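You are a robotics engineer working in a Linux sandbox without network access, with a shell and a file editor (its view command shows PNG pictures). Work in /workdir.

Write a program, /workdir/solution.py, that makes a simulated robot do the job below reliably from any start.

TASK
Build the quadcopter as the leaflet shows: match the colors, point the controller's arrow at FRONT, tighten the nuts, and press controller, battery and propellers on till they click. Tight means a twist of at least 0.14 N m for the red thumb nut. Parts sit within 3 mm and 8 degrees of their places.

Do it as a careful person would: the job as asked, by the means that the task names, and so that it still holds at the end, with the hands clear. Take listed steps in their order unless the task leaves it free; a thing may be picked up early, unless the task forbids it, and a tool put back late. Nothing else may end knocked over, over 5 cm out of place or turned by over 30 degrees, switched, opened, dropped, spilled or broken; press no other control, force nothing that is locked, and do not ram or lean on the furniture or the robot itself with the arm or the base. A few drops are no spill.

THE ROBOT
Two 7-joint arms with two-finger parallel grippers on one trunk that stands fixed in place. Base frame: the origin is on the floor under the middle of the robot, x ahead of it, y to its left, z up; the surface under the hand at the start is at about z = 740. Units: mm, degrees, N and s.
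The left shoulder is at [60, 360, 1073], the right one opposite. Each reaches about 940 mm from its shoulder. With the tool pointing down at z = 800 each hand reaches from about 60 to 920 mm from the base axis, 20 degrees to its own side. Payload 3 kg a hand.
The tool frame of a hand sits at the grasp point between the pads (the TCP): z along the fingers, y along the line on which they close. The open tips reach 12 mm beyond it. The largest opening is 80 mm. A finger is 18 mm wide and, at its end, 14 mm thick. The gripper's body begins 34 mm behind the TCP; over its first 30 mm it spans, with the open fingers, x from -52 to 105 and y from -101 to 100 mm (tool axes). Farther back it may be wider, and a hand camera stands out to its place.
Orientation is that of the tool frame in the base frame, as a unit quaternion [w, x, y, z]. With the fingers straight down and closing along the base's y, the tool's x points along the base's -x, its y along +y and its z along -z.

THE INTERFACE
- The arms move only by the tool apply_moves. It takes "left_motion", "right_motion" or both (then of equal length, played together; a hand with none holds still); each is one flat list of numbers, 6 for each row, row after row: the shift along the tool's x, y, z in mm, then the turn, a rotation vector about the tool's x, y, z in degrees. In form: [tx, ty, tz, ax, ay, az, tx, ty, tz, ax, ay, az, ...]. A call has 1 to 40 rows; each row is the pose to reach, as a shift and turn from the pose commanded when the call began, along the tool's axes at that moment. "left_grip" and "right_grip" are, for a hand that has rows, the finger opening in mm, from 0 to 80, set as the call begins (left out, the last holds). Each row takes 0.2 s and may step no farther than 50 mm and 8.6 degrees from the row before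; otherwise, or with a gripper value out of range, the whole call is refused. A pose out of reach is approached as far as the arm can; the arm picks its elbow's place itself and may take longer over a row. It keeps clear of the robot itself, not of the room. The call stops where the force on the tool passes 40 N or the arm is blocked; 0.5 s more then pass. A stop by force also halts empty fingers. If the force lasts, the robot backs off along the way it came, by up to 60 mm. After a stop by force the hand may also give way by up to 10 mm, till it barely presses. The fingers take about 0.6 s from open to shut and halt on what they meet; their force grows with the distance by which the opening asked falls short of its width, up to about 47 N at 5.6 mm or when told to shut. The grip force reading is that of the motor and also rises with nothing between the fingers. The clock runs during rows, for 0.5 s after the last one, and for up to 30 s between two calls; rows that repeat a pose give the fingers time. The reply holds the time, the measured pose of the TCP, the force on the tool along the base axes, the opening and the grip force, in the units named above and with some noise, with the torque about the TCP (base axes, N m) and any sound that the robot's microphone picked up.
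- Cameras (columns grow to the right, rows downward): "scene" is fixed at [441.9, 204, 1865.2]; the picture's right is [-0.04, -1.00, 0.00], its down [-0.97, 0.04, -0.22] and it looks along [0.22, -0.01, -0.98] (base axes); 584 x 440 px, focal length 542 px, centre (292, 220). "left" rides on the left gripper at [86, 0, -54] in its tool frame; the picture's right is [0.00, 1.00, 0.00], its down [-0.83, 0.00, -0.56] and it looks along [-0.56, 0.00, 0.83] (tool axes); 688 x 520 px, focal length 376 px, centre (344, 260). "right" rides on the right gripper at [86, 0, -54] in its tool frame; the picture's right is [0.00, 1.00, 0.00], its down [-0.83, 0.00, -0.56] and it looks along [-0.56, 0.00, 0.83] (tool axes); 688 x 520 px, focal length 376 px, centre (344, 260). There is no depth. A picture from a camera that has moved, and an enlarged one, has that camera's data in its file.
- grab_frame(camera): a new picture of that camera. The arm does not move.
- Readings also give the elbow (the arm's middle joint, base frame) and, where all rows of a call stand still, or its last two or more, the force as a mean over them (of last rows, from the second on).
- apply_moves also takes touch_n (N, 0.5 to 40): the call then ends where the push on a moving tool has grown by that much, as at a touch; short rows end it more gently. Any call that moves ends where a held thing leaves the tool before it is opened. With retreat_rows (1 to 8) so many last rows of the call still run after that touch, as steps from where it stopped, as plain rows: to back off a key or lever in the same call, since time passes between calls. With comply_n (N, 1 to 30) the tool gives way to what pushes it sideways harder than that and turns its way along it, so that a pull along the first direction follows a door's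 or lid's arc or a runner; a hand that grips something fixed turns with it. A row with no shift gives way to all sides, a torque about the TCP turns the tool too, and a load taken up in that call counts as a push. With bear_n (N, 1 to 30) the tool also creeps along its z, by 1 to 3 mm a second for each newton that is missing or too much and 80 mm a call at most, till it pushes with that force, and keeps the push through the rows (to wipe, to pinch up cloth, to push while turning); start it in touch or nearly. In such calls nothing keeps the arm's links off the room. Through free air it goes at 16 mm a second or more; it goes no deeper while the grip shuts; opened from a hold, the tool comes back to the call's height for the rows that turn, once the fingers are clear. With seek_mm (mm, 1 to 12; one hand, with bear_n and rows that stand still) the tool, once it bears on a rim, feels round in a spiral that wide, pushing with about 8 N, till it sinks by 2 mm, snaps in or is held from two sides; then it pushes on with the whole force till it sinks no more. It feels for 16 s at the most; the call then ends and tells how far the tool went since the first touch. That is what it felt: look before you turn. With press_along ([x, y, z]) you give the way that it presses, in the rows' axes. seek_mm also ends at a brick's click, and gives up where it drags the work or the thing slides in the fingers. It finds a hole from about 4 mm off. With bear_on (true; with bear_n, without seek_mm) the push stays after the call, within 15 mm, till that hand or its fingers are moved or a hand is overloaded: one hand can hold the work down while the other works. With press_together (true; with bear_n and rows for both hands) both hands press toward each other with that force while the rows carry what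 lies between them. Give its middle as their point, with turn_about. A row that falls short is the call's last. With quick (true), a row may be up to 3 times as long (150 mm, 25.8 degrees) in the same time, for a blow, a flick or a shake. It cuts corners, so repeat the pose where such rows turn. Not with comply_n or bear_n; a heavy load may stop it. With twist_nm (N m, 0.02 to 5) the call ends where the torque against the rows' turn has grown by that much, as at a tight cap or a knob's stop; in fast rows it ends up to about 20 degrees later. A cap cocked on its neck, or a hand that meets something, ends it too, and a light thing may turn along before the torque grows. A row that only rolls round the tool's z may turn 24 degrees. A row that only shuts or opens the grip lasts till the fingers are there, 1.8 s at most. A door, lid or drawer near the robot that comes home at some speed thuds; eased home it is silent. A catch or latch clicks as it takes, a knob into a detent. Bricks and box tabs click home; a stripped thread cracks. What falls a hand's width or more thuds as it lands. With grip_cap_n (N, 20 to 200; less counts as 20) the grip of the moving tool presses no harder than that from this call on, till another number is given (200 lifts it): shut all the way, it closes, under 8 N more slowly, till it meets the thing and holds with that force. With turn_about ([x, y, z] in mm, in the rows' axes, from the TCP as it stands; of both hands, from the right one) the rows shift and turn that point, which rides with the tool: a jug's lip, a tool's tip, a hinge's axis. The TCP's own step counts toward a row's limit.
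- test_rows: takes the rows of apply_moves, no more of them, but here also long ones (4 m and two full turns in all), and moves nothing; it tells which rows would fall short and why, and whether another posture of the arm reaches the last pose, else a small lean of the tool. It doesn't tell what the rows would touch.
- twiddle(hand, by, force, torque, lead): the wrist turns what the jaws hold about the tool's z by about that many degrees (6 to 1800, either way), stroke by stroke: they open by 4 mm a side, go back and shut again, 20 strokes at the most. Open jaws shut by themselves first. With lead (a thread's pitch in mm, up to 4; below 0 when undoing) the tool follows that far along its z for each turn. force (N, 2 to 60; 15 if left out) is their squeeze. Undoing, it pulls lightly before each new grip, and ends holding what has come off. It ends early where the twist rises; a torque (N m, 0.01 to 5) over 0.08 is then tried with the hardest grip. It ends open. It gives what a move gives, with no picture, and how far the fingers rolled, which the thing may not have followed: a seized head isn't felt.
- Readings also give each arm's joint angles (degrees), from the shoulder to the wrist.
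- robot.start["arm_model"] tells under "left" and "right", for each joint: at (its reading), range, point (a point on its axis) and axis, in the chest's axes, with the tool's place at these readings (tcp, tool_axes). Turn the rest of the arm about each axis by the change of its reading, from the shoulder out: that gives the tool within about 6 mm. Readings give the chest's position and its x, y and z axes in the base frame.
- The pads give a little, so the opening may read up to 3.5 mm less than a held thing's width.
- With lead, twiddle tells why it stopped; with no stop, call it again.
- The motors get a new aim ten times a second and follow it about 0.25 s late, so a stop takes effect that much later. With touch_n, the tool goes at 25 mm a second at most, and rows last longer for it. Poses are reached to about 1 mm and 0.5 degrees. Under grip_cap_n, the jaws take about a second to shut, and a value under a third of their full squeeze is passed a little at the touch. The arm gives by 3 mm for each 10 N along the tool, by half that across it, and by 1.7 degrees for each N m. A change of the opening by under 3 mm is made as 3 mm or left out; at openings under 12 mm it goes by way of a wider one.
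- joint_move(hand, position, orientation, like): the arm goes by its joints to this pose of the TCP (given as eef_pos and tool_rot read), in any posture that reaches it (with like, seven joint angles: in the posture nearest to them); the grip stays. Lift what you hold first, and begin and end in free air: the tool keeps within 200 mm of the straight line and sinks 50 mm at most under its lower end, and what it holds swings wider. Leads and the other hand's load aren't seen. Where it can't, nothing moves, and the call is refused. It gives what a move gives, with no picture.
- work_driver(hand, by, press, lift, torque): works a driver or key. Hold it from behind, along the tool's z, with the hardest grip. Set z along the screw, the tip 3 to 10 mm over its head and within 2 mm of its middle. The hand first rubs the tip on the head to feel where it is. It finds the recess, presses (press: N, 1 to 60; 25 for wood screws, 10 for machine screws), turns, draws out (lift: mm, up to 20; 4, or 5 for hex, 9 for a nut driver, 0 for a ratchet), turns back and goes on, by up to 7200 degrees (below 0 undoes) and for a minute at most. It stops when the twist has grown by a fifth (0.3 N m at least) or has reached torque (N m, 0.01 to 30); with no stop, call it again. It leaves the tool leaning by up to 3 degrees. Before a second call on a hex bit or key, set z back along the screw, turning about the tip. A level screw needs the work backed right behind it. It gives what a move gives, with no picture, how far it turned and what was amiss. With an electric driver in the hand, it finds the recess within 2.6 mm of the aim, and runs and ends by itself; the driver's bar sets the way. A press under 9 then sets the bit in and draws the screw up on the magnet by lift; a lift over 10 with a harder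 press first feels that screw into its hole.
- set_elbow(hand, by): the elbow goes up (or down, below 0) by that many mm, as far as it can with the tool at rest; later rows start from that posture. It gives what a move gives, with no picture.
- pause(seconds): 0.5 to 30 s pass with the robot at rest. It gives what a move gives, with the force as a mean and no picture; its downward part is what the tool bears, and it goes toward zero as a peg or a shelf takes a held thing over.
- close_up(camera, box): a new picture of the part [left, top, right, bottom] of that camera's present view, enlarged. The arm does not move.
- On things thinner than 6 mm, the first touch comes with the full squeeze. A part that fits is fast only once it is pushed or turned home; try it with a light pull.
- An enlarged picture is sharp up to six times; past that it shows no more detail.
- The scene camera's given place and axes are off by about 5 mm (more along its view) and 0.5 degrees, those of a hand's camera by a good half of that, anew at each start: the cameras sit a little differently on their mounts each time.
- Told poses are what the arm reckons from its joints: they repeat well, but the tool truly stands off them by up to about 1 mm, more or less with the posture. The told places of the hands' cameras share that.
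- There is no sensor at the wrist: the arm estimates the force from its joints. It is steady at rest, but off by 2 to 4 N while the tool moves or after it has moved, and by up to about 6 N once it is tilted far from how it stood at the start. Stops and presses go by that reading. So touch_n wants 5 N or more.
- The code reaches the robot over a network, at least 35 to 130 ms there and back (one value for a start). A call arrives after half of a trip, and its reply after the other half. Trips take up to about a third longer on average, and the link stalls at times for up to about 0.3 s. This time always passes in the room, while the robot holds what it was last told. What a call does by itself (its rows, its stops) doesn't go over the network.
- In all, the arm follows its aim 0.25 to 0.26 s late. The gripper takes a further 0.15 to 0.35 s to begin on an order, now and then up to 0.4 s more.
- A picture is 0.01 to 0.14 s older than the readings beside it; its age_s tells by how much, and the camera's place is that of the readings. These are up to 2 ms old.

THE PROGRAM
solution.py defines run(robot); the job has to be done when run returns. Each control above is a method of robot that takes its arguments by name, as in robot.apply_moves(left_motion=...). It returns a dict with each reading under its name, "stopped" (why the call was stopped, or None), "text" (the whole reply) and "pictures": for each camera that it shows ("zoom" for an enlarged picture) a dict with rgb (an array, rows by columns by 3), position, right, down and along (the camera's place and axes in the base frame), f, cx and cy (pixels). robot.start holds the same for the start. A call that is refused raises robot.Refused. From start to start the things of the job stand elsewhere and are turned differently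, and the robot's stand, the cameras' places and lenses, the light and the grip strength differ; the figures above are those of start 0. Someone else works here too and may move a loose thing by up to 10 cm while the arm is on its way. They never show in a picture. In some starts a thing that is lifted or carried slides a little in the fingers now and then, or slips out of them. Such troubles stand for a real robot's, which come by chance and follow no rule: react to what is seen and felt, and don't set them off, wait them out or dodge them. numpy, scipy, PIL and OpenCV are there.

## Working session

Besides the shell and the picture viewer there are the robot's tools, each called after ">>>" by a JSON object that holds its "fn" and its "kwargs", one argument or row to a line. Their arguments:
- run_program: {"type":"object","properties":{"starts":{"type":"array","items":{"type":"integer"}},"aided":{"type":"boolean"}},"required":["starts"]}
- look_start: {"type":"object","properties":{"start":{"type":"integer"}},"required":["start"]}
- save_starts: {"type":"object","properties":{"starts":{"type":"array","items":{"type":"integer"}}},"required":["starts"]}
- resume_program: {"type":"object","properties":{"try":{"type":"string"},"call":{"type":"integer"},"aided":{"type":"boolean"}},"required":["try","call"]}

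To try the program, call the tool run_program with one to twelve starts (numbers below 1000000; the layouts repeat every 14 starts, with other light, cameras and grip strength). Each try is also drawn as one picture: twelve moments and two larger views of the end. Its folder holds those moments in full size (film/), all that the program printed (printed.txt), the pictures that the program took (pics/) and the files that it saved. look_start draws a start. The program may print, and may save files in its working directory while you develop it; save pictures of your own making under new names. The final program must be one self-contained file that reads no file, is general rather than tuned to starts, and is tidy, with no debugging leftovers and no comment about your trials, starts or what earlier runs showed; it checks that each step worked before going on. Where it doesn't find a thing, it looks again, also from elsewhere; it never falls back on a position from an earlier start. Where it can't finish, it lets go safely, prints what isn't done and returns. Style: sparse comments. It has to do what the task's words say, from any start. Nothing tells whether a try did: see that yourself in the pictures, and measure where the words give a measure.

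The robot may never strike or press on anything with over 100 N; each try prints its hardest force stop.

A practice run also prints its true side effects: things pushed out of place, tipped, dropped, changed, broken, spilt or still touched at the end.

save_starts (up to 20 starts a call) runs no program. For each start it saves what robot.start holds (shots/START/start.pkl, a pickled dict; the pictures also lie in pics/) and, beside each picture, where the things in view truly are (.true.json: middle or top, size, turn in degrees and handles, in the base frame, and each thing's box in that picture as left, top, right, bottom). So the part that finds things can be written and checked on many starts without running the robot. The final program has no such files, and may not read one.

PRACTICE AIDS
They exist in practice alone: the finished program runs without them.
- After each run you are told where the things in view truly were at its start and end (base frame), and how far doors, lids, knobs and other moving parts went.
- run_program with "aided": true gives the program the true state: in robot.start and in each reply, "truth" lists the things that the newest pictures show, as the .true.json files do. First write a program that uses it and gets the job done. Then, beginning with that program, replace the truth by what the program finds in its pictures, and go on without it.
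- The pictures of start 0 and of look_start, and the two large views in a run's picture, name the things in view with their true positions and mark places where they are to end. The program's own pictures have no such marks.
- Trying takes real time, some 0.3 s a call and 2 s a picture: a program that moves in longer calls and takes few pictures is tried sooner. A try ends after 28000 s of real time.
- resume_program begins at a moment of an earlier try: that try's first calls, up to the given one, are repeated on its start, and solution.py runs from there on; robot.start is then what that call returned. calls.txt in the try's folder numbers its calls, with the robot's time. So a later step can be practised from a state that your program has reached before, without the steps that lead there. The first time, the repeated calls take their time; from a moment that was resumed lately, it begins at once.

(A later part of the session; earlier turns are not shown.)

```bash
cd /workdir; ls; wc -l src/*.py; cat src/a_geom.py src/b_shape.py
```

```text
base0.py
build.py
dev.py
fing0.pkl
fing1.pkl
models0.py
mont.py
mounts.pkl
mounts2.pkl
o1.txt
o2.txt
pics
runs
shots
solution.py
src
start0
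sv.py
t1.py
t10.py
t11.py
t12.py
t13.py
t14.py
t15.py
t2.py
t2b.py
t3.py
t4.py
t5.py
t6.py
t7.py
t8.py
t9.py
tab.py
v
x
   82 src/a_geom.py
  128 src/b_shape.py
  165 src/c_models.py
  254 src/d_vision.py
  280 src/e_detect.py
  139 src/f_robot.py
 1048 total
import functools
import itertools

import cv2
import numpy as np
from scipy import ndimage
from scipy.spatial.transform import Rotation

X, Y, Z = np.eye(3)


def unit(v):
    v = np.asarray(v, float)
    return v / np.maximum(np.linalg.norm(v, axis=-1, keepdims=True), 1e-9)


def turn(axis, degrees):
    return Rotation.from_rotvec(unit(axis) * np.radians(degrees)).as_matrix()


def pose(p=(0, 0, 0), R=None):
    T = np.eye(4)
    T[:3, 3] = p
    if R is not None:
        T[:3, :3] = R
    return T


def flat(x=0, y=0, z=0, yaw=0):
    return pose((x, y, z), turn(Z, yaw))


def inverse(T):
    return pose(-T[:3, :3].T @ T[:3, 3], T[:3, :3].T)


def apply(T, P):
    return np.asarray(P, float) @ T[:3, :3].T + T[:3, 3]


def shifted(T, d):
    return pose(T[:3, 3] + d, T[:3, :3])


def twist(d):
    """Pose from a shift in mm and a rotation vector in degrees."""
    return pose(d[:3], Rotation.from_rotvec(np.radians(d[3:])).as_matrix())


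def untwist(T):
    return np.r_[T[:3, 3], np.degrees(Rotation.from_matrix(T[:3, :3]).as_rotvec())]


def distance(A, B):
    return float(np.linalg.norm(A[:3, 3] - B[:3, 3]))


def angle(A, B):
    return float(np.linalg.norm(untwist(inverse(A) @ B)[3:]))


def heading(v):
    return float(np.degrees(np.arctan2(v[1], v[0])))


def tilt(T):
    return float(np.degrees(np.arccos(np.clip(T[2, 2], -1, 1))))


def wrap(a, period=360):
    return (a + period / 2) % period - period / 2


def grid(*axes):
    return np.stack(np.meshgrid(*axes, indexing="ij"), -1).reshape(-1, len(axes)).astype(float)


def circle(n):
    a = (np.arange(n) + 0.5) * 2 * np.pi / n
    return np.c_[np.cos(a), np.sin(a), np.zeros(n)]


NONE, ORANGE, BLUE, RED, YELLOW, GREEN, WHITE, BLACK, GREY, METAL, HOLE, WOOD, TABLE, ROBOT = range(14)


class Shape:
    """A union of convex solids, with points sampled along its edges."""

    def __init__(self):
        self.solids, self.rods, self.lines, self.points = [], [], [], []

    def solid(self, corners, normals, offsets, colour):
        middle = (corners.min(0) + corners.max(0)) / 2
        radius = np.linalg.norm(corners - middle, axis=1).max()
        self.solids.append((normals, offsets, colour, middle, radius))
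        self.points.append(corners)

    def line(self, a, b, step=2.0):
        length = np.linalg.norm(b - a)
        n = max(1, int(round(length / step)))
        s = (np.arange(n)[:, None] + 0.5) / n
        self.lines.append(np.c_[a + s * (b - a), np.tile(unit(b - a), (n, 1))])

    def prism(self, outline, z0, z1, colour, at=np.eye(4), edges=True):
        """Outline counter-clockwise; z0 == z1 makes a painted mark."""
        outline = np.asarray(outline, float)
        painted = z0 == z1
        low, top = (apply(at, np.c_[outline, np.full(len(outline), z)]) for z in (z0, z1 + 0.02 * painted))
        up = at[:3, 2]
        sides = unit(np.cross(np.roll(low, -1, 0) - low, up))
        normals = np.r_[sides, [up, -up]]
        self.solid(np.r_[low, top], normals, (normals * np.r_[low, top[:1], low[:1]]).sum(1), colour)
        for i in range(len(outline) if edges else 0):
            self.line(top[i - 1], top[i])
            if not painted:
                self.line(low[i - 1], low[i])
                if sides[i - 1] @ sides[i] < 0.7:
                    self.line(low[i], top[i])

    def box(self, x0, x1, y0, y1, z0, z1, colour, at=np.eye(4), edges=True):
        self.prism([(x0, y0), (x1, y0), (x1, y1), (x0, y1)], z0, z1, colour, at, edges)

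    def rod(self, x, y, z0, z1, r0, colour, r1=None, rims=(0, 1)):
        """An upright cylinder or cone; z0 == z1 makes a painted disc."""
        r1 = r0 if r1 is None else r1
        ends = np.array([[x, y, z0], [x, y, z1 + 0.02 * (z0 == z1)]], float)
        out = circle(16)
        sides = unit(out + Z * (r0 - r1) / (ends[1, 2] - z0))
        low, top = ends[0] + out * r0 * 0.99, ends[1] + out * r1 * 0.99
        normals = np.r_[sides, [Z, -Z]]
        self.solid(np.r_[low, top], normals, (normals * np.r_[low, top[:1], low[:1]]).sum(1), colour)
        for i in rims if z1 > z0 else (1,):
            r = (r0, r1)[i]
            out = circle(int(np.clip(r * 3.5, 12, 40)))
            self.lines.append(np.c_[ends[i] + out * r, np.cross(Z, out)])
        if z1 - z0 > 1.5:
            self.rods.append((ends, r0, r1))

    def encloses(self, P, margin=0.0):
        return np.any([(P @ normals.T - offsets).max(1) < margin for normals, offsets, *_ in self.solids], axis=0)

    def skin(self):
        """Points spread evenly over the surface in random order, with their normals and colours."""
        rng, faces = np.random.default_rng(0), []
        for corners, (normals, _, colour, *_) in zip(self.points, self.solids):
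            low, top = np.split(corners, 2)
            for i in range(len(low)):
                j = (i + 1) % len(low)
                faces += [(low[i], low[j], top[j], normals[i], colour), (low[i], top[i], top[j], normals[i], colour),
                          (top[i], top[j], top.mean(0), normals[-2], colour),
                          (low[i], low[j], low.mean(0), normals[-1], colour)]
        a, b, c, normal, colour = map(np.array, zip(*faces))
        area = np.linalg.norm(np.cross(b - a, c - a), axis=1) / 2
        i = rng.choice(len(area), int(np.clip(area.sum() / 10, 400, 6000)), p=area / area.sum())
        mix = rng.dirichlet([1, 1, 1], len(i))
        P = a[i] * mix[:, :1] + b[i] * mix[:, 1:2] + c[i] * mix[:, 2:]
        open_air = ~self.encloses(P + 0.01 * normal[i])
        return P[open_air], normal[i][open_air], colour[i][open_air]

    def corners(self):
        return np.concatenate(self.points)

    def cloud(self):
        return np.concatenate([self.skin[0], self.corners] + [line[::2, :3] for line in self.lines])

    def edges(self, eye):
        """Points and tangents of the sharp edges and of the rods' outlines as seen from eye."""
        found = list(self.lines)
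        for ends, r0, r1 in self.rods:
            d, height = eye - ends[0], ends[1, 2] - ends[0, 2]
            c = (r0 + (r1 - r0) * d[2] / height) / max(np.hypot(d[0], d[1]), 1e-6)
            if abs(c) < 0.95:
                n = max(2, int(round(height / 1.5)))
                s = (np.arange(n)[:, None] + 0.5) / n
                for a in np.arctan2(d[1], d[0]) + np.array([-1, 1]) * np.arccos(c):
                    out = np.array([np.cos(a), np.sin(a), 0])
                    low, top = ends[0] + out * r0, ends[1] + out * r1
                    found.append(np.c_[low + s * (top - low), np.tile(unit(top - low), (n, 1))])
        found = np.concatenate(found)
        return found[:, :3], found[:, 3:]


def cast(eye, rays, bodies):
    """Distance, colour and body index of the first hit along each ray; bodies are (shape, pose) pairs."""
    depth = np.full(len(rays), np.inf)
    colour, owner = np.zeros(len(rays), int), np.full(len(rays), -1)
    for k, (shape, T) in enumerate(bodies):
        o, d = apply(inverse(T), eye), rays @ T[:3, :3]
        for normals, offsets, paint, middle, radius in shape.solids:
            m = middle - o
            i = np.flatnonzero(m @ m - (d @ m) ** 2 < radius ** 2)
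            if len(i):
                slope = d[i] @ normals.T
                t = (offsets - normals @ o) / np.where(slope == 0, 1e-9, slope)
                enter = np.where(slope < 0, t, -np.inf).max(1)
                leave = np.where(slope >= 0, t, np.inf).min(1)
                hit = (enter < leave) & (enter > 0) & (enter < depth[i])
                depth[i[hit]], colour[i[hit]], owner[i[hit]] = enter[hit], paint, k
    return depth, colour, owner


def rounded(half_x, half_y, radius, n=4):
    a = np.linspace(0, np.pi / 2, n + 1)
    return [(sx * (half_x - radius) + radius * np.cos(b), sy * (half_y - radius) + radius * np.sin(b))
            for k, (sx, sy) in enumerate([(1, 1), (-1, 1), (-1, -1), (1, -1)]) for b in a + k * np.pi / 2]
```

```bash
cd /workdir; cat src/c_models.py src/d_vision.py
```

```text
POST, PIN, MOTOR = 45.0, 24.0, 115.0
CORNERS = (45, 135, 225, 315)


def around(radius, degrees):
    return radius * turn(Z, degrees)[:2, 0]


def plate_shape(front_left, front_right):
    """FRONT is along x."""
    s = Shape()
    s.patches = front_left, front_right
    s.prism(rounded(43.7, 43.7, 11.5), 19.8, 24, BLACK)
    for a in CORNERS:
        s.rod(*around(POST, a), 0, 19.8, 6.9, BLACK, rims=(0,))
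        s.rod(*around(POST, a), 24, 63.5, 2.85, METAL, rims=(0,))
        s.rod(*around(POST, a), 63.5, 64.9, 2.85, METAL, 2, rims=(1,))
        s.rod(*around(PIN, a), 24, 29.8, 1.9, METAL)
        s.prism([(13.9, -12.1), (50, -12.1), (55.8, 0), (50, 12.1), (13.9, 12.1)], 24, 24,
                s.patches[a // 90 % 2], flat(yaw=a))
    s.box(-7.9, 7.9, -7.9, 7.9, 24, 32.2, BLACK)
    s.box(-4.85, 4.85, -4.85, 4.85, 32.2, 38.3, GREY)
    s.prism([(24, -5.6), (32.3, 0), (24, 5.6)], 24, 24, WHITE)
    return s


def arm_shape(colour):
    """The motor's axis is z and the bar runs along -x."""
    s = Shape()
    s.box(-98.8, -13, -8.9, 8.9, 24.1, 31.9, colour)
    s.rod(0, 0, 0.3, 24.1, 5.85, colour, rims=(0,))
    s.rod(0, 0, 24.1, 31.9, 15.9, colour)
    s.rod(0, 0, 31.9, 34.6, 13.8, BLACK, rims=(0,))
    s.rod(0, 0, 34.6, 36.7, 13.8, METAL)
    s.rod(0, 0, 36.7, 48.3, 13.8, BLACK, rims=())
    s.rod(0, 0, 48.3, 49.9, 13.8, BLACK, 12.4)
    s.rod(0, 0, 49.9, 58, 2.45, METAL, rims=(0,))
    s.rod(0, 0, 58, 58.9, 2.45, METAL, 1.7, rims=(1,))
    for z in (24.05, 31.9):
        s.rod(POST - MOTOR, 0, z, z, 3.5, HOLE)
        s.rod(PIN - MOTOR, 0, z, z, 2.55, HOLE)
    return s


def controller_shape():
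    """The arrow points along x."""
    s = Shape()
    s.box(-19.7, 19.7, -19.7, 19.7, 0.1, 11.9, GREEN)
    s.prism([(1.3, -13.1), (16.7, 0), (1.3, 13.1)], 11.9, 11.9, WHITE)
    s.box(-15.2, 1.3, -4.5, 4.5, 11.9, 11.9, WHITE)
    return s


def spacer_shape():
    s = Shape()
    s.rod(0, 0, 0.2, 19.7, 6.45, METAL)
    for z in (0.15, 19.7):
        s.rod(0, 0, z, z, 3.35, HOLE)
    return s


def deck_shape():
    """The bay is long along x."""
    s = Shape()
    s.box(-41.8, 41.8, -41.8, 41.8, 0.1, 3, BLACK)
    for a in CORNERS:
        s.rod(*around(POST, a), 3, 3, 3.5, HOLE)
    for a in (0, 180):
        s.box(-38.2, 38.2, 17.4, 20.3, 3, 11.9, GREY, flat(yaw=a))
        s.box(35.3, 38.2, -17.4, 17.4, 3, 11.9, GREY, flat(yaw=a))
    return s


def nut_shape():
    s = Shape()
    s.rod(0, 0, 0.1, 8.5, 7.35, RED, rims=(0,))
    s.rod(0, 0, 8.5, 19.9, 10.75, RED)
    for z in (0.05, 19.9):
        s.rod(0, 0, z, z, 3.25, HOLE)
    return s


def battery_shape():
    s = Shape()
    s.box(-34.75, 34.75, -16.8, 16.8, 0.1, 23, YELLOW)
    return s


def propeller_shape(colour):
    """The blades lie along x."""
    s = Shape()
    s.rod(0, 0, 0.1, 13.3, 6.85, colour, rims=(0,))
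    s.rod(0, 0, 13.3, 16.9, 6.85, colour, 4.9, rims=(1,))
    side = [(6.5, 2.8), (12, 4.2), (20, 5.9), (30, 6.3), (40, 5.5), (47, 3.8), (50.9, 1)]
    outline = [(x, -y) for x, y in side] + side[::-1]
    for a in (0, 180):
        s.prism(outline, -0.3, 0.3, colour, flat(0, 0, 4.2, a) @ pose(R=turn(X, -18 if colour == ORANGE else 18)))
    return s


def board_shape(rack):
    s = Shape()
    s.prism(rounded(129.4, 129.4, 9), 0, 8, WOOD)
    for x, y in [(-70, 102 - 44 * i) if rack else (70, 87 - 58 * i) for i in range(4)]:
        s.rod(x, y, 8, 17, 2.7, WOOD, rims=())
    if rack:
        s.box(4.5, 15.5, -114.5, 114.5, 8, 32, WOOD)
    return s


class Kind:
    """A sort of part: its telling colour, how many there are, its ways to rest besides upright and the turn that leaves it alike."""

    def __init__(self, name, shape, colour, count, rests, period=360, wobble=6):
        self.name, self.shape, self.colour, self.count, self.period = name, shape, colour, count, period
        self.wobble, self.rests = wobble, [turn(Y, pitch) @ turn(X, roll) for roll, pitch in [(0, 0)] + rests]


COLOUR_NAMES = {BLUE: "blue", ORANGE: "orange"}
ARM_RESTS = [(0, -14), (97, -4), (-97, -4), (125, -10), (-125, -10), (70, -8), (-70, -8), (180, -15)]
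PLATE = Kind("plate", plate_shape(BLUE, ORANGE), BLUE, 1, [])
ARMS = {c: Kind(f"{name} arm", arm_shape(c), c, 2, ARM_RESTS) for c, name in COLOUR_NAMES.items()}
CONTROLLER = Kind("controller", controller_shape(), GREEN, 1, [(9, 0), (90, 0), (-90, 0), (0, 90), (0, -90), (180, 0)])
SPACER = Kind("spacer", spacer_shape(), METAL, 4, [(90, 0)], 15, 1)
DECK = Kind("deck", deck_shape(), METAL, 1, [(6, 0)], 180)
NUT = Kind("nut", nut_shape(), RED, 4, [(75, 0), (180, 0)], 15)
BATTERY = Kind("battery", battery_shape(), YELLOW, 1, [(9, 0), (90, 0)], 180)
PROPELLERS = {c: Kind(f"{name} propeller", propeller_shape(c), c, 2, [(90, 0), (180, 7)], 180)
              for c, name in COLOUR_NAMES.items()}
KINDS = [PLATE, *ARMS.values(), CONTROLLER, BATTERY, NUT, *PROPELLERS.values(), DECK, SPACER]

FINGER_LINES = np.array([
    [8.45, 0, -4.59, 8.61, 8.36, -4.75], [-8.87, 0.12, -4.69, -8.89, 7.69, -4.89], [8.48, 9.42, 9.48, 8.55, 9.37, -4.25],
    [8.34, 14.26, 9.09, 8.56, 14.31, -4.27], [7.63, 0, 10.98, 7.67, 13.52, 11.24], [8.5, 7.96, -5.17, -8.5, 7.98, -5.14],
    [-9.29, 7.93, -5.06, -10.03, 13.42, -14.71], [8.65, 15.56, -5.07, 9.39, 20.44, -13.52],
    [-9.06, -0.06, 1.78, -9.06, 0.01, -4.06]]).reshape(-1, 2, 3)
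NOMINAL_MOUNT = twist(np.array([86, 0, -54, -26.8, -26.8, 87.07]))


def finger_lines(width):
    """The fingers' edges that their own camera sees."""
    s = Shape()
    for side in (1, -1):
        for a, b in (FINGER_LINES + Y * width / 2) * (1, side, 1):
            s.line(a, b, 1.0)
    return s


def gripper_boxes(width):
    """Boxes (x0, x1, y0, y1, z0, z1) round the gripper, in the tool frame; the first six are the fingers."""
    w = width / 2
    fingers = [(-9, 9, w, w + 14.5, -5, 12), (-10, 10, w + 7, w + 22, -16, -5), (-11, 11, w + 12, w + 28, -34, -16)]
    fingers += [(x0, x1, -y1, -y0, z0, z1) for x0, x1, y0, y1, z0, z1 in fingers]
    return np.array(fingers + [
        (-16, 16, -98, 98, -44, -34), (-23, 23, -103, 103, -100, -44), (-53, -28, -17, 17, -86, -44),
        (74, 105, -17, 17, -80, -48), (23, 80, -8, 8, -100, -64), (-46, 46, -46, 46, -200, -94)], float)


def gripper_shape(width):
    s = Shape()
    for box in gripper_boxes(width):
        s.box(*box, ROBOT, edges=False)
    return s


def ramp(v, zero, one):
    return np.clip((v - zero) / (one - zero), 0, 1)


def likeness(rgb, colour):
    """How well pixels, balanced so that the table is a grey of 150, match a colour; 0 to 1."""
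    r, g, b = np.moveaxis(np.log(np.maximum(rgb, 0) + 10), -1, 0)
    light = rgb.max(-1)
    if colour == ORANGE:
        return ramp(r - g, 0.42, 0.6) * ramp(g - b, 0.25, 0.45) * ramp(r - b, 0.85, 1.15) * ramp(r - g, 1.55, 1.3)
    if colour == BLUE:
        return ramp(b - g, 0.18, 0.35) * ramp(b - r, 0.4, 0.65)
    if colour == RED:
        return ramp(r - g, 0.95, 1.25) * ramp(g - b, 0.5, 0.3)
    if colour == YELLOW:
        return ramp(g - b, 0.65, 0.9) * ramp(r - g, 0.55, 0.42) * ramp(r - g, -0.15, 0)
    if colour == GREEN:
        return ramp(g - r, 0.3, 0.55) * ramp(g - b, 0.18, 0.35)
    if colour == WOOD:
        return ramp(r - g, 0.1, 0.16) * ramp(r - g, 0.56, 0.46) * ramp(g - b, 0.16, 0.26) * ramp(g - b, 0.9, 0.7)
    chroma = np.maximum(np.maximum(r, g), b) - np.minimum(np.minimum(r, g), b)
    if colour == TABLE:
        return ramp(chroma, 0.11, 0.07) * ramp(light, 70, 90) * ramp(light, 190, 175)
    pale = ramp(chroma, 0.6, 0.35)
    return pale * {WHITE: ramp(light, 140, 165), BLACK: ramp(light, 125, 85)}.get(colour, 1)


class Body:
    def __init__(self, shape, T, kind=None):
        self.shape, self.T, self.kind = shape, T, kind

    @property
    def middle(self):
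        return apply(self.T, (self.shape.corners.min(0) + self.shape.corners.max(0)) / 2)

    @property
    def cloud(self):
        return apply(self.T, self.shape.cloud)


class View:
    """A picture with its camera's pose T (axes right, down, along) and what blocks its sight."""

    def __init__(self, picture, T, tint, blockers=()):
        rgb = picture["rgb"].astype(np.float32)
        rgb = (rgb + 0.0075 * np.maximum(rgb - 170, 0) ** 2) * np.float32(tint)  # undoes the squeezed highlights
        few = rgb[::4, ::4].reshape(-1, 3)
        grey = few[(np.ptp(np.log(few + 10), axis=1) < 0.06) & (few[:, 1] > 0.75 * few.mean()), 1]
        self.rgb = rgb * np.float32(150 / (np.median(grey) if len(grey) > 0.1 * len(few) else 1.2 * few.mean()))
        self.T, self.f, self.blockers = T, picture["f"], list(blockers)
        self.centre = np.array([picture["cx"], picture["cy"]]) - 0.5
        self.size = np.array(self.rgb.shape[1::-1])
        self.maps = {}

    @property
    def eye(self):
        return self.T[:3, 3]

    def project(self, P):
        c = (np.asarray(P, float) - self.eye) @ self.T[:3, :3]
        return c[..., :2] / np.maximum(c[..., 2:], 1) * self.f + self.centre

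    def rays(self, uv):
        xy = (np.asarray(uv, float) - self.centre) / self.f
        return unit(np.concatenate([xy, np.ones_like(xy[..., :1])], -1)) @ self.T[:3, :3].T

    def ground(self, uv, z):
        d = self.rays(uv)
        return self.eye + d * (z - self.eye[2]) / np.minimum(d[..., 2:], -1e-3)

    def inside(self, uv, margin=0):
        return ((uv >= margin) & (uv <= self.size - 1 - margin)).all(-1)

    def square(self, mm):
        """A kernel about that wide on the table."""
        far = (self.eye[2] - 750) / max(-self.T[2, 2], 0.3)
        return np.ones((2 * int(mm / 2 * self.f / far + 0.5) + 1,) * 2, np.uint8)

    def map(self, colour):
        """Likeness of each pixel to a colour. Metal mirrors its surroundings: any colourless oddity counts for it."""
        if colour not in self.maps and colour == METAL:
            grey = np.clip(self.rgb[..., 1], 0, 255).astype(np.uint8)
            contrast = cv2.absdiff(grey, cv2.medianBlur(grey, min(len(self.square(34)), 199)))
            odd = np.maximum(1 - self.map(TABLE), ramp(contrast.astype(np.float32), 22, 38))
            self.maps[METAL] = cv2.morphologyEx(odd * self.map(GREY) * (1 - self.map(WOOD)), cv2.MORPH_CLOSE, self.square(3))
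        elif colour not in self.maps:
            self.maps[colour] = likeness(cv2.GaussianBlur(self.rgb, (0, 0), 0.7), colour)
        return self.maps[colour]

    def blocked(self):
        return self.cover(self.blockers, 2)

    def cover(self, solids, grow=0):
        """The pixels that (shape, pose) pairs cover."""
        mask = np.zeros(self.rgb.shape[:2], np.uint8)
        for shape, T in solids:
            for corners in shape.points:
                P = apply(T, corners)
                if ((P - self.eye) @ self.T[:3, 2]).min() > 10:
                    cv2.fillConvexPoly(mask, cv2.convexHull(np.rint(self.project(P)).astype(np.int32)), 1)
        return cv2.dilate(mask, np.ones((2 * grow + 1,) * 2, np.uint8)) > 0

    def pick(self, image, P):
        """The image's values where points show, and 0 outside it."""
        uv = self.project(P)
        i = np.clip(np.rint(uv), 0, self.size - 1).astype(int)
        return image[i[..., 1], i[..., 0]] * self.inside(uv)

    def sample(self, uv):
        rows = uv.reshape(len(uv), -1, 2).astype(np.float32)
        found = cv2.remap(self.rgb, rows, None, cv2.INTER_LINEAR, borderMode=cv2.BORDER_REPLICATE)
        return found.reshape(uv.shape[:-1] + (3,))


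class Contour:
    """The visible edge points of a body in a view, each with the evidence for an edge along its normal."""

    def __init__(self, body, view, scene, reach):
        self.body, self.view = body, view
        P, tangent = body.shape.edges(apply(inverse(body.T), view.eye))
        P, tangent = apply(body.T, P), tangent @ body.T[:3, :3].T
        uv = view.project(P)
        along = view.project(P + 0.1 * tangent) - uv
        span = np.linalg.norm(P - view.eye, axis=1)
        self.scale = view.f / np.median(span)
        i = np.flatnonzero(view.inside(uv, 4) & (np.linalg.norm(along, axis=1) > 0.025 * self.scale))
        solids = [(b.shape, b.T) for b in scene] + view.blockers
        i = i[cast(view.eye, unit(P[i] - view.eye), solids)[0] > span[i] - 0.6]
        along = unit(along[i])
        normal = np.c_[along[:, 1], -along[:, 0]]
        gap = max(2.0, 0.45 * self.scale)
        sides = np.array([cast(view.eye, view.rays(uv[i] + s * gap * normal), solids)[1] for s in (-1, 1)])
        keep = (sides != ROBOT).all(0)
        self.index, self.normal, along, sides = i[keep], normal[keep], along[keep], sides[:, keep]
        self.P, self.uv = P[self.index], uv[self.index]
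        self.count = len(self.P)
        if not self.count:
            return
        half = int(np.clip(reach * self.scale, 3, 70))
        self.offsets = np.arange(-half, half + 1.0)
        steps = np.arange(-half - 4, half + 5)[None, :, None, None]
        spread = np.array([-1, 0, 1])[None, None, :, None] * max(1.0, 0.4 * self.scale)
        profile = view.sample(self.uv[:, None, None] + steps * self.normal[:, None, None]
                              + spread * along[:, None, None]).mean(2)
        self.slope = np.linalg.norm(ndimage.gaussian_filter1d(profile, 1.0, axis=1, order=1), axis=2)[:, 4:-4]
        self.score = self.slope / (self.slope + 5)
        same = sides[0] == sides[1]
        for colour in range(ORANGE, GREY):
            for side in (0, 1):
                k = np.flatnonzero(sides[side] == colour)
                if len(k):
                    like = likeness(profile[k], colour)
                    near, far = (like[:, 1:-7], like[:, 7:-1])[::1 - 2 * side]
                    vague = same[k] | (colour >= WHITE) & np.isin(sides[1 - side, k], (NONE, GREY, METAL, HOLE))
                    self.score[k] *= 0.2 + 0.8 * near * np.where(vague[:, None], 1, 1 - far)
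        self.weight = np.where(same, 0.25, 1.0)

    def jacobian(self, frame):
        """Pixels along each normal for each mm and degree of a twist in frame."""
        R = self.view.T[:3, :3]
        c = (self.P - self.view.eye) @ R
        pull = np.c_[self.normal, -(self.normal * c[:, :2]).sum(1) / c[:, 2]] * self.view.f / c[:, 2:] @ R.T
        axes = frame[:3, :3]
        return np.c_[pull @ axes, np.radians(np.cross(self.P - frame[:3, 3], pull)) @ axes]

    def match(self, expected, width):
        """Offset and strength of the best edge near the expected offsets."""
        g = self.slope
        peak = np.zeros_like(g, bool)
        peak[:, 1:-1] = (g[:, 1:-1] >= g[:, :-2]) & (g[:, 1:-1] > g[:, 2:])
        near = np.exp(-0.5 * ((self.offsets - expected[:, None]) / width) ** 2)
        k = np.clip((self.score * peak * near).argmax(1), 1, g.shape[1] - 2)
        i = np.arange(self.count)
        a, b, c = g[i, k - 1], g[i, k], g[i, k + 1]
        fine = np.clip(0.5 * (a - c) / np.minimum(a - 2 * b + c, -1e-6), -0.5, 0.5)
        return self.offsets[k] + fine, self.score[i, k] * peak[i, k]


class Freedom:
    """One unknown twist with its prior spread, shared by (body or view, frame) pairs."""

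    def __init__(self, sigma, members):
        self.sigma, self.members, self.total = np.maximum(sigma, 1e-3), members, np.zeros(6)

    def move(self, d):
        self.total += d
        for thing, frame in self.members:
            thing.T = frame @ twist(d) @ inverse(frame) @ thing.T

    def jacobian(self, contour):
        J = np.zeros((contour.count, 6))
        for thing, frame in self.members:
            if thing is contour.body or thing is contour.view:
                J += contour.jacobian(frame) * (1 if thing is contour.body else -1)
        return J


def search(contours, jacobians, sigma, start, rng):
    """The twist under which the most edge evidence lines up, by shrinking random search."""
    tables = [ndimage.maximum_filter1d(c.score, 2 * int(0.3 * c.scale + 0.5) + 1, axis=1) * c.weight[:, None]
              for c in contours]
    best = np.zeros((1, len(sigma)))
    for spread in (1.0, 0.5, 0.25, 0.12, 0.06):
        D = np.r_[best, best[rng.integers(len(best), size=700)] + rng.normal(size=(700, len(sigma))) * sigma * spread]
        total = np.zeros(len(D))
        for c, J, table in zip(contours, jacobians, tables):
            i = np.arange(0, c.count, 1 + c.count // 400)
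            k = np.clip(np.rint(D @ J[i].T - c.offsets[0]), 0, table.shape[1] - 1).astype(int)
            blurred = ndimage.gaussian_filter1d(table[i], max(0.3, spread * c.scale), axis=1)
            blurred[:, [0, -1]] = 0
            total += blurred[np.arange(len(i)), k].sum(1) * c.count / len(i)
        total *= 1 - 0.004 * (((D + start) / sigma) ** 2).sum(1)
        best = D[np.argsort(-total)[:12]]
    return best[0]


def fit(bodies, views, freedoms, others=(), reach=4.0):
    """Moves the freedoms till the bodies' edges lie on the pictures' edges; gives the contours with their agreement."""
    rng = np.random.default_rng(0)
    sigma = np.concatenate([f.sigma for f in freedoms])
    scene = list(bodies) + list(others)
    for span in [r for r in (reach, reach / 2.5) if r > 2] + [1.5, 1.0]:
        contours = [c for c in (Contour(b, v, scene, span) for b in bodies for v in views) if c.count]
        if not contours:
            break
        jacobians = [np.hstack([f.jacobian(c) for f in freedoms]) for c in contours]
        start = np.concatenate([f.total for f in freedoms])
        d = np.zeros(len(sigma))
        if span > 2:
            d = search(contours, jacobians, sigma * span / reach, start * span / reach, rng)
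        for _ in range(5):
            H, rhs = np.diag(sigma ** -2.0), -(start + d) / sigma ** 2
            for c, J in zip(contours, jacobians):
                noise = max(0.6, 0.15 * c.scale)
                offset, strength = c.match(J @ d, noise * (3 + span))
                c.error = offset - J @ d
                c.trust = c.weight * strength / (1 + (c.error / (noise * (0.5 + span / 2))) ** 2) ** 2
                c.agree = ramp(strength, 0.12, 0.35) * (np.abs(c.error) < 2.2 * noise)
                w = c.trust / (2 * noise) ** 2
                H += J.T @ (J * w[:, None])
                rhs += J.T @ (c.error * w)
            d += np.linalg.solve(H, rhs)
        for freedom, part in zip(freedoms, d.reshape(-1, 6)):
            freedom.move(part)
    return contours


def agreement(contours, body=None, view=None):
    """The share of the edge points that the pictures confirm."""
    chosen = [c for c in contours if body in (None, c.body) and view in (None, c.view)]
    return sum(c.agree @ c.weight for c in chosen) / (sum(c.weight.sum() for c in chosen) + 3)
```

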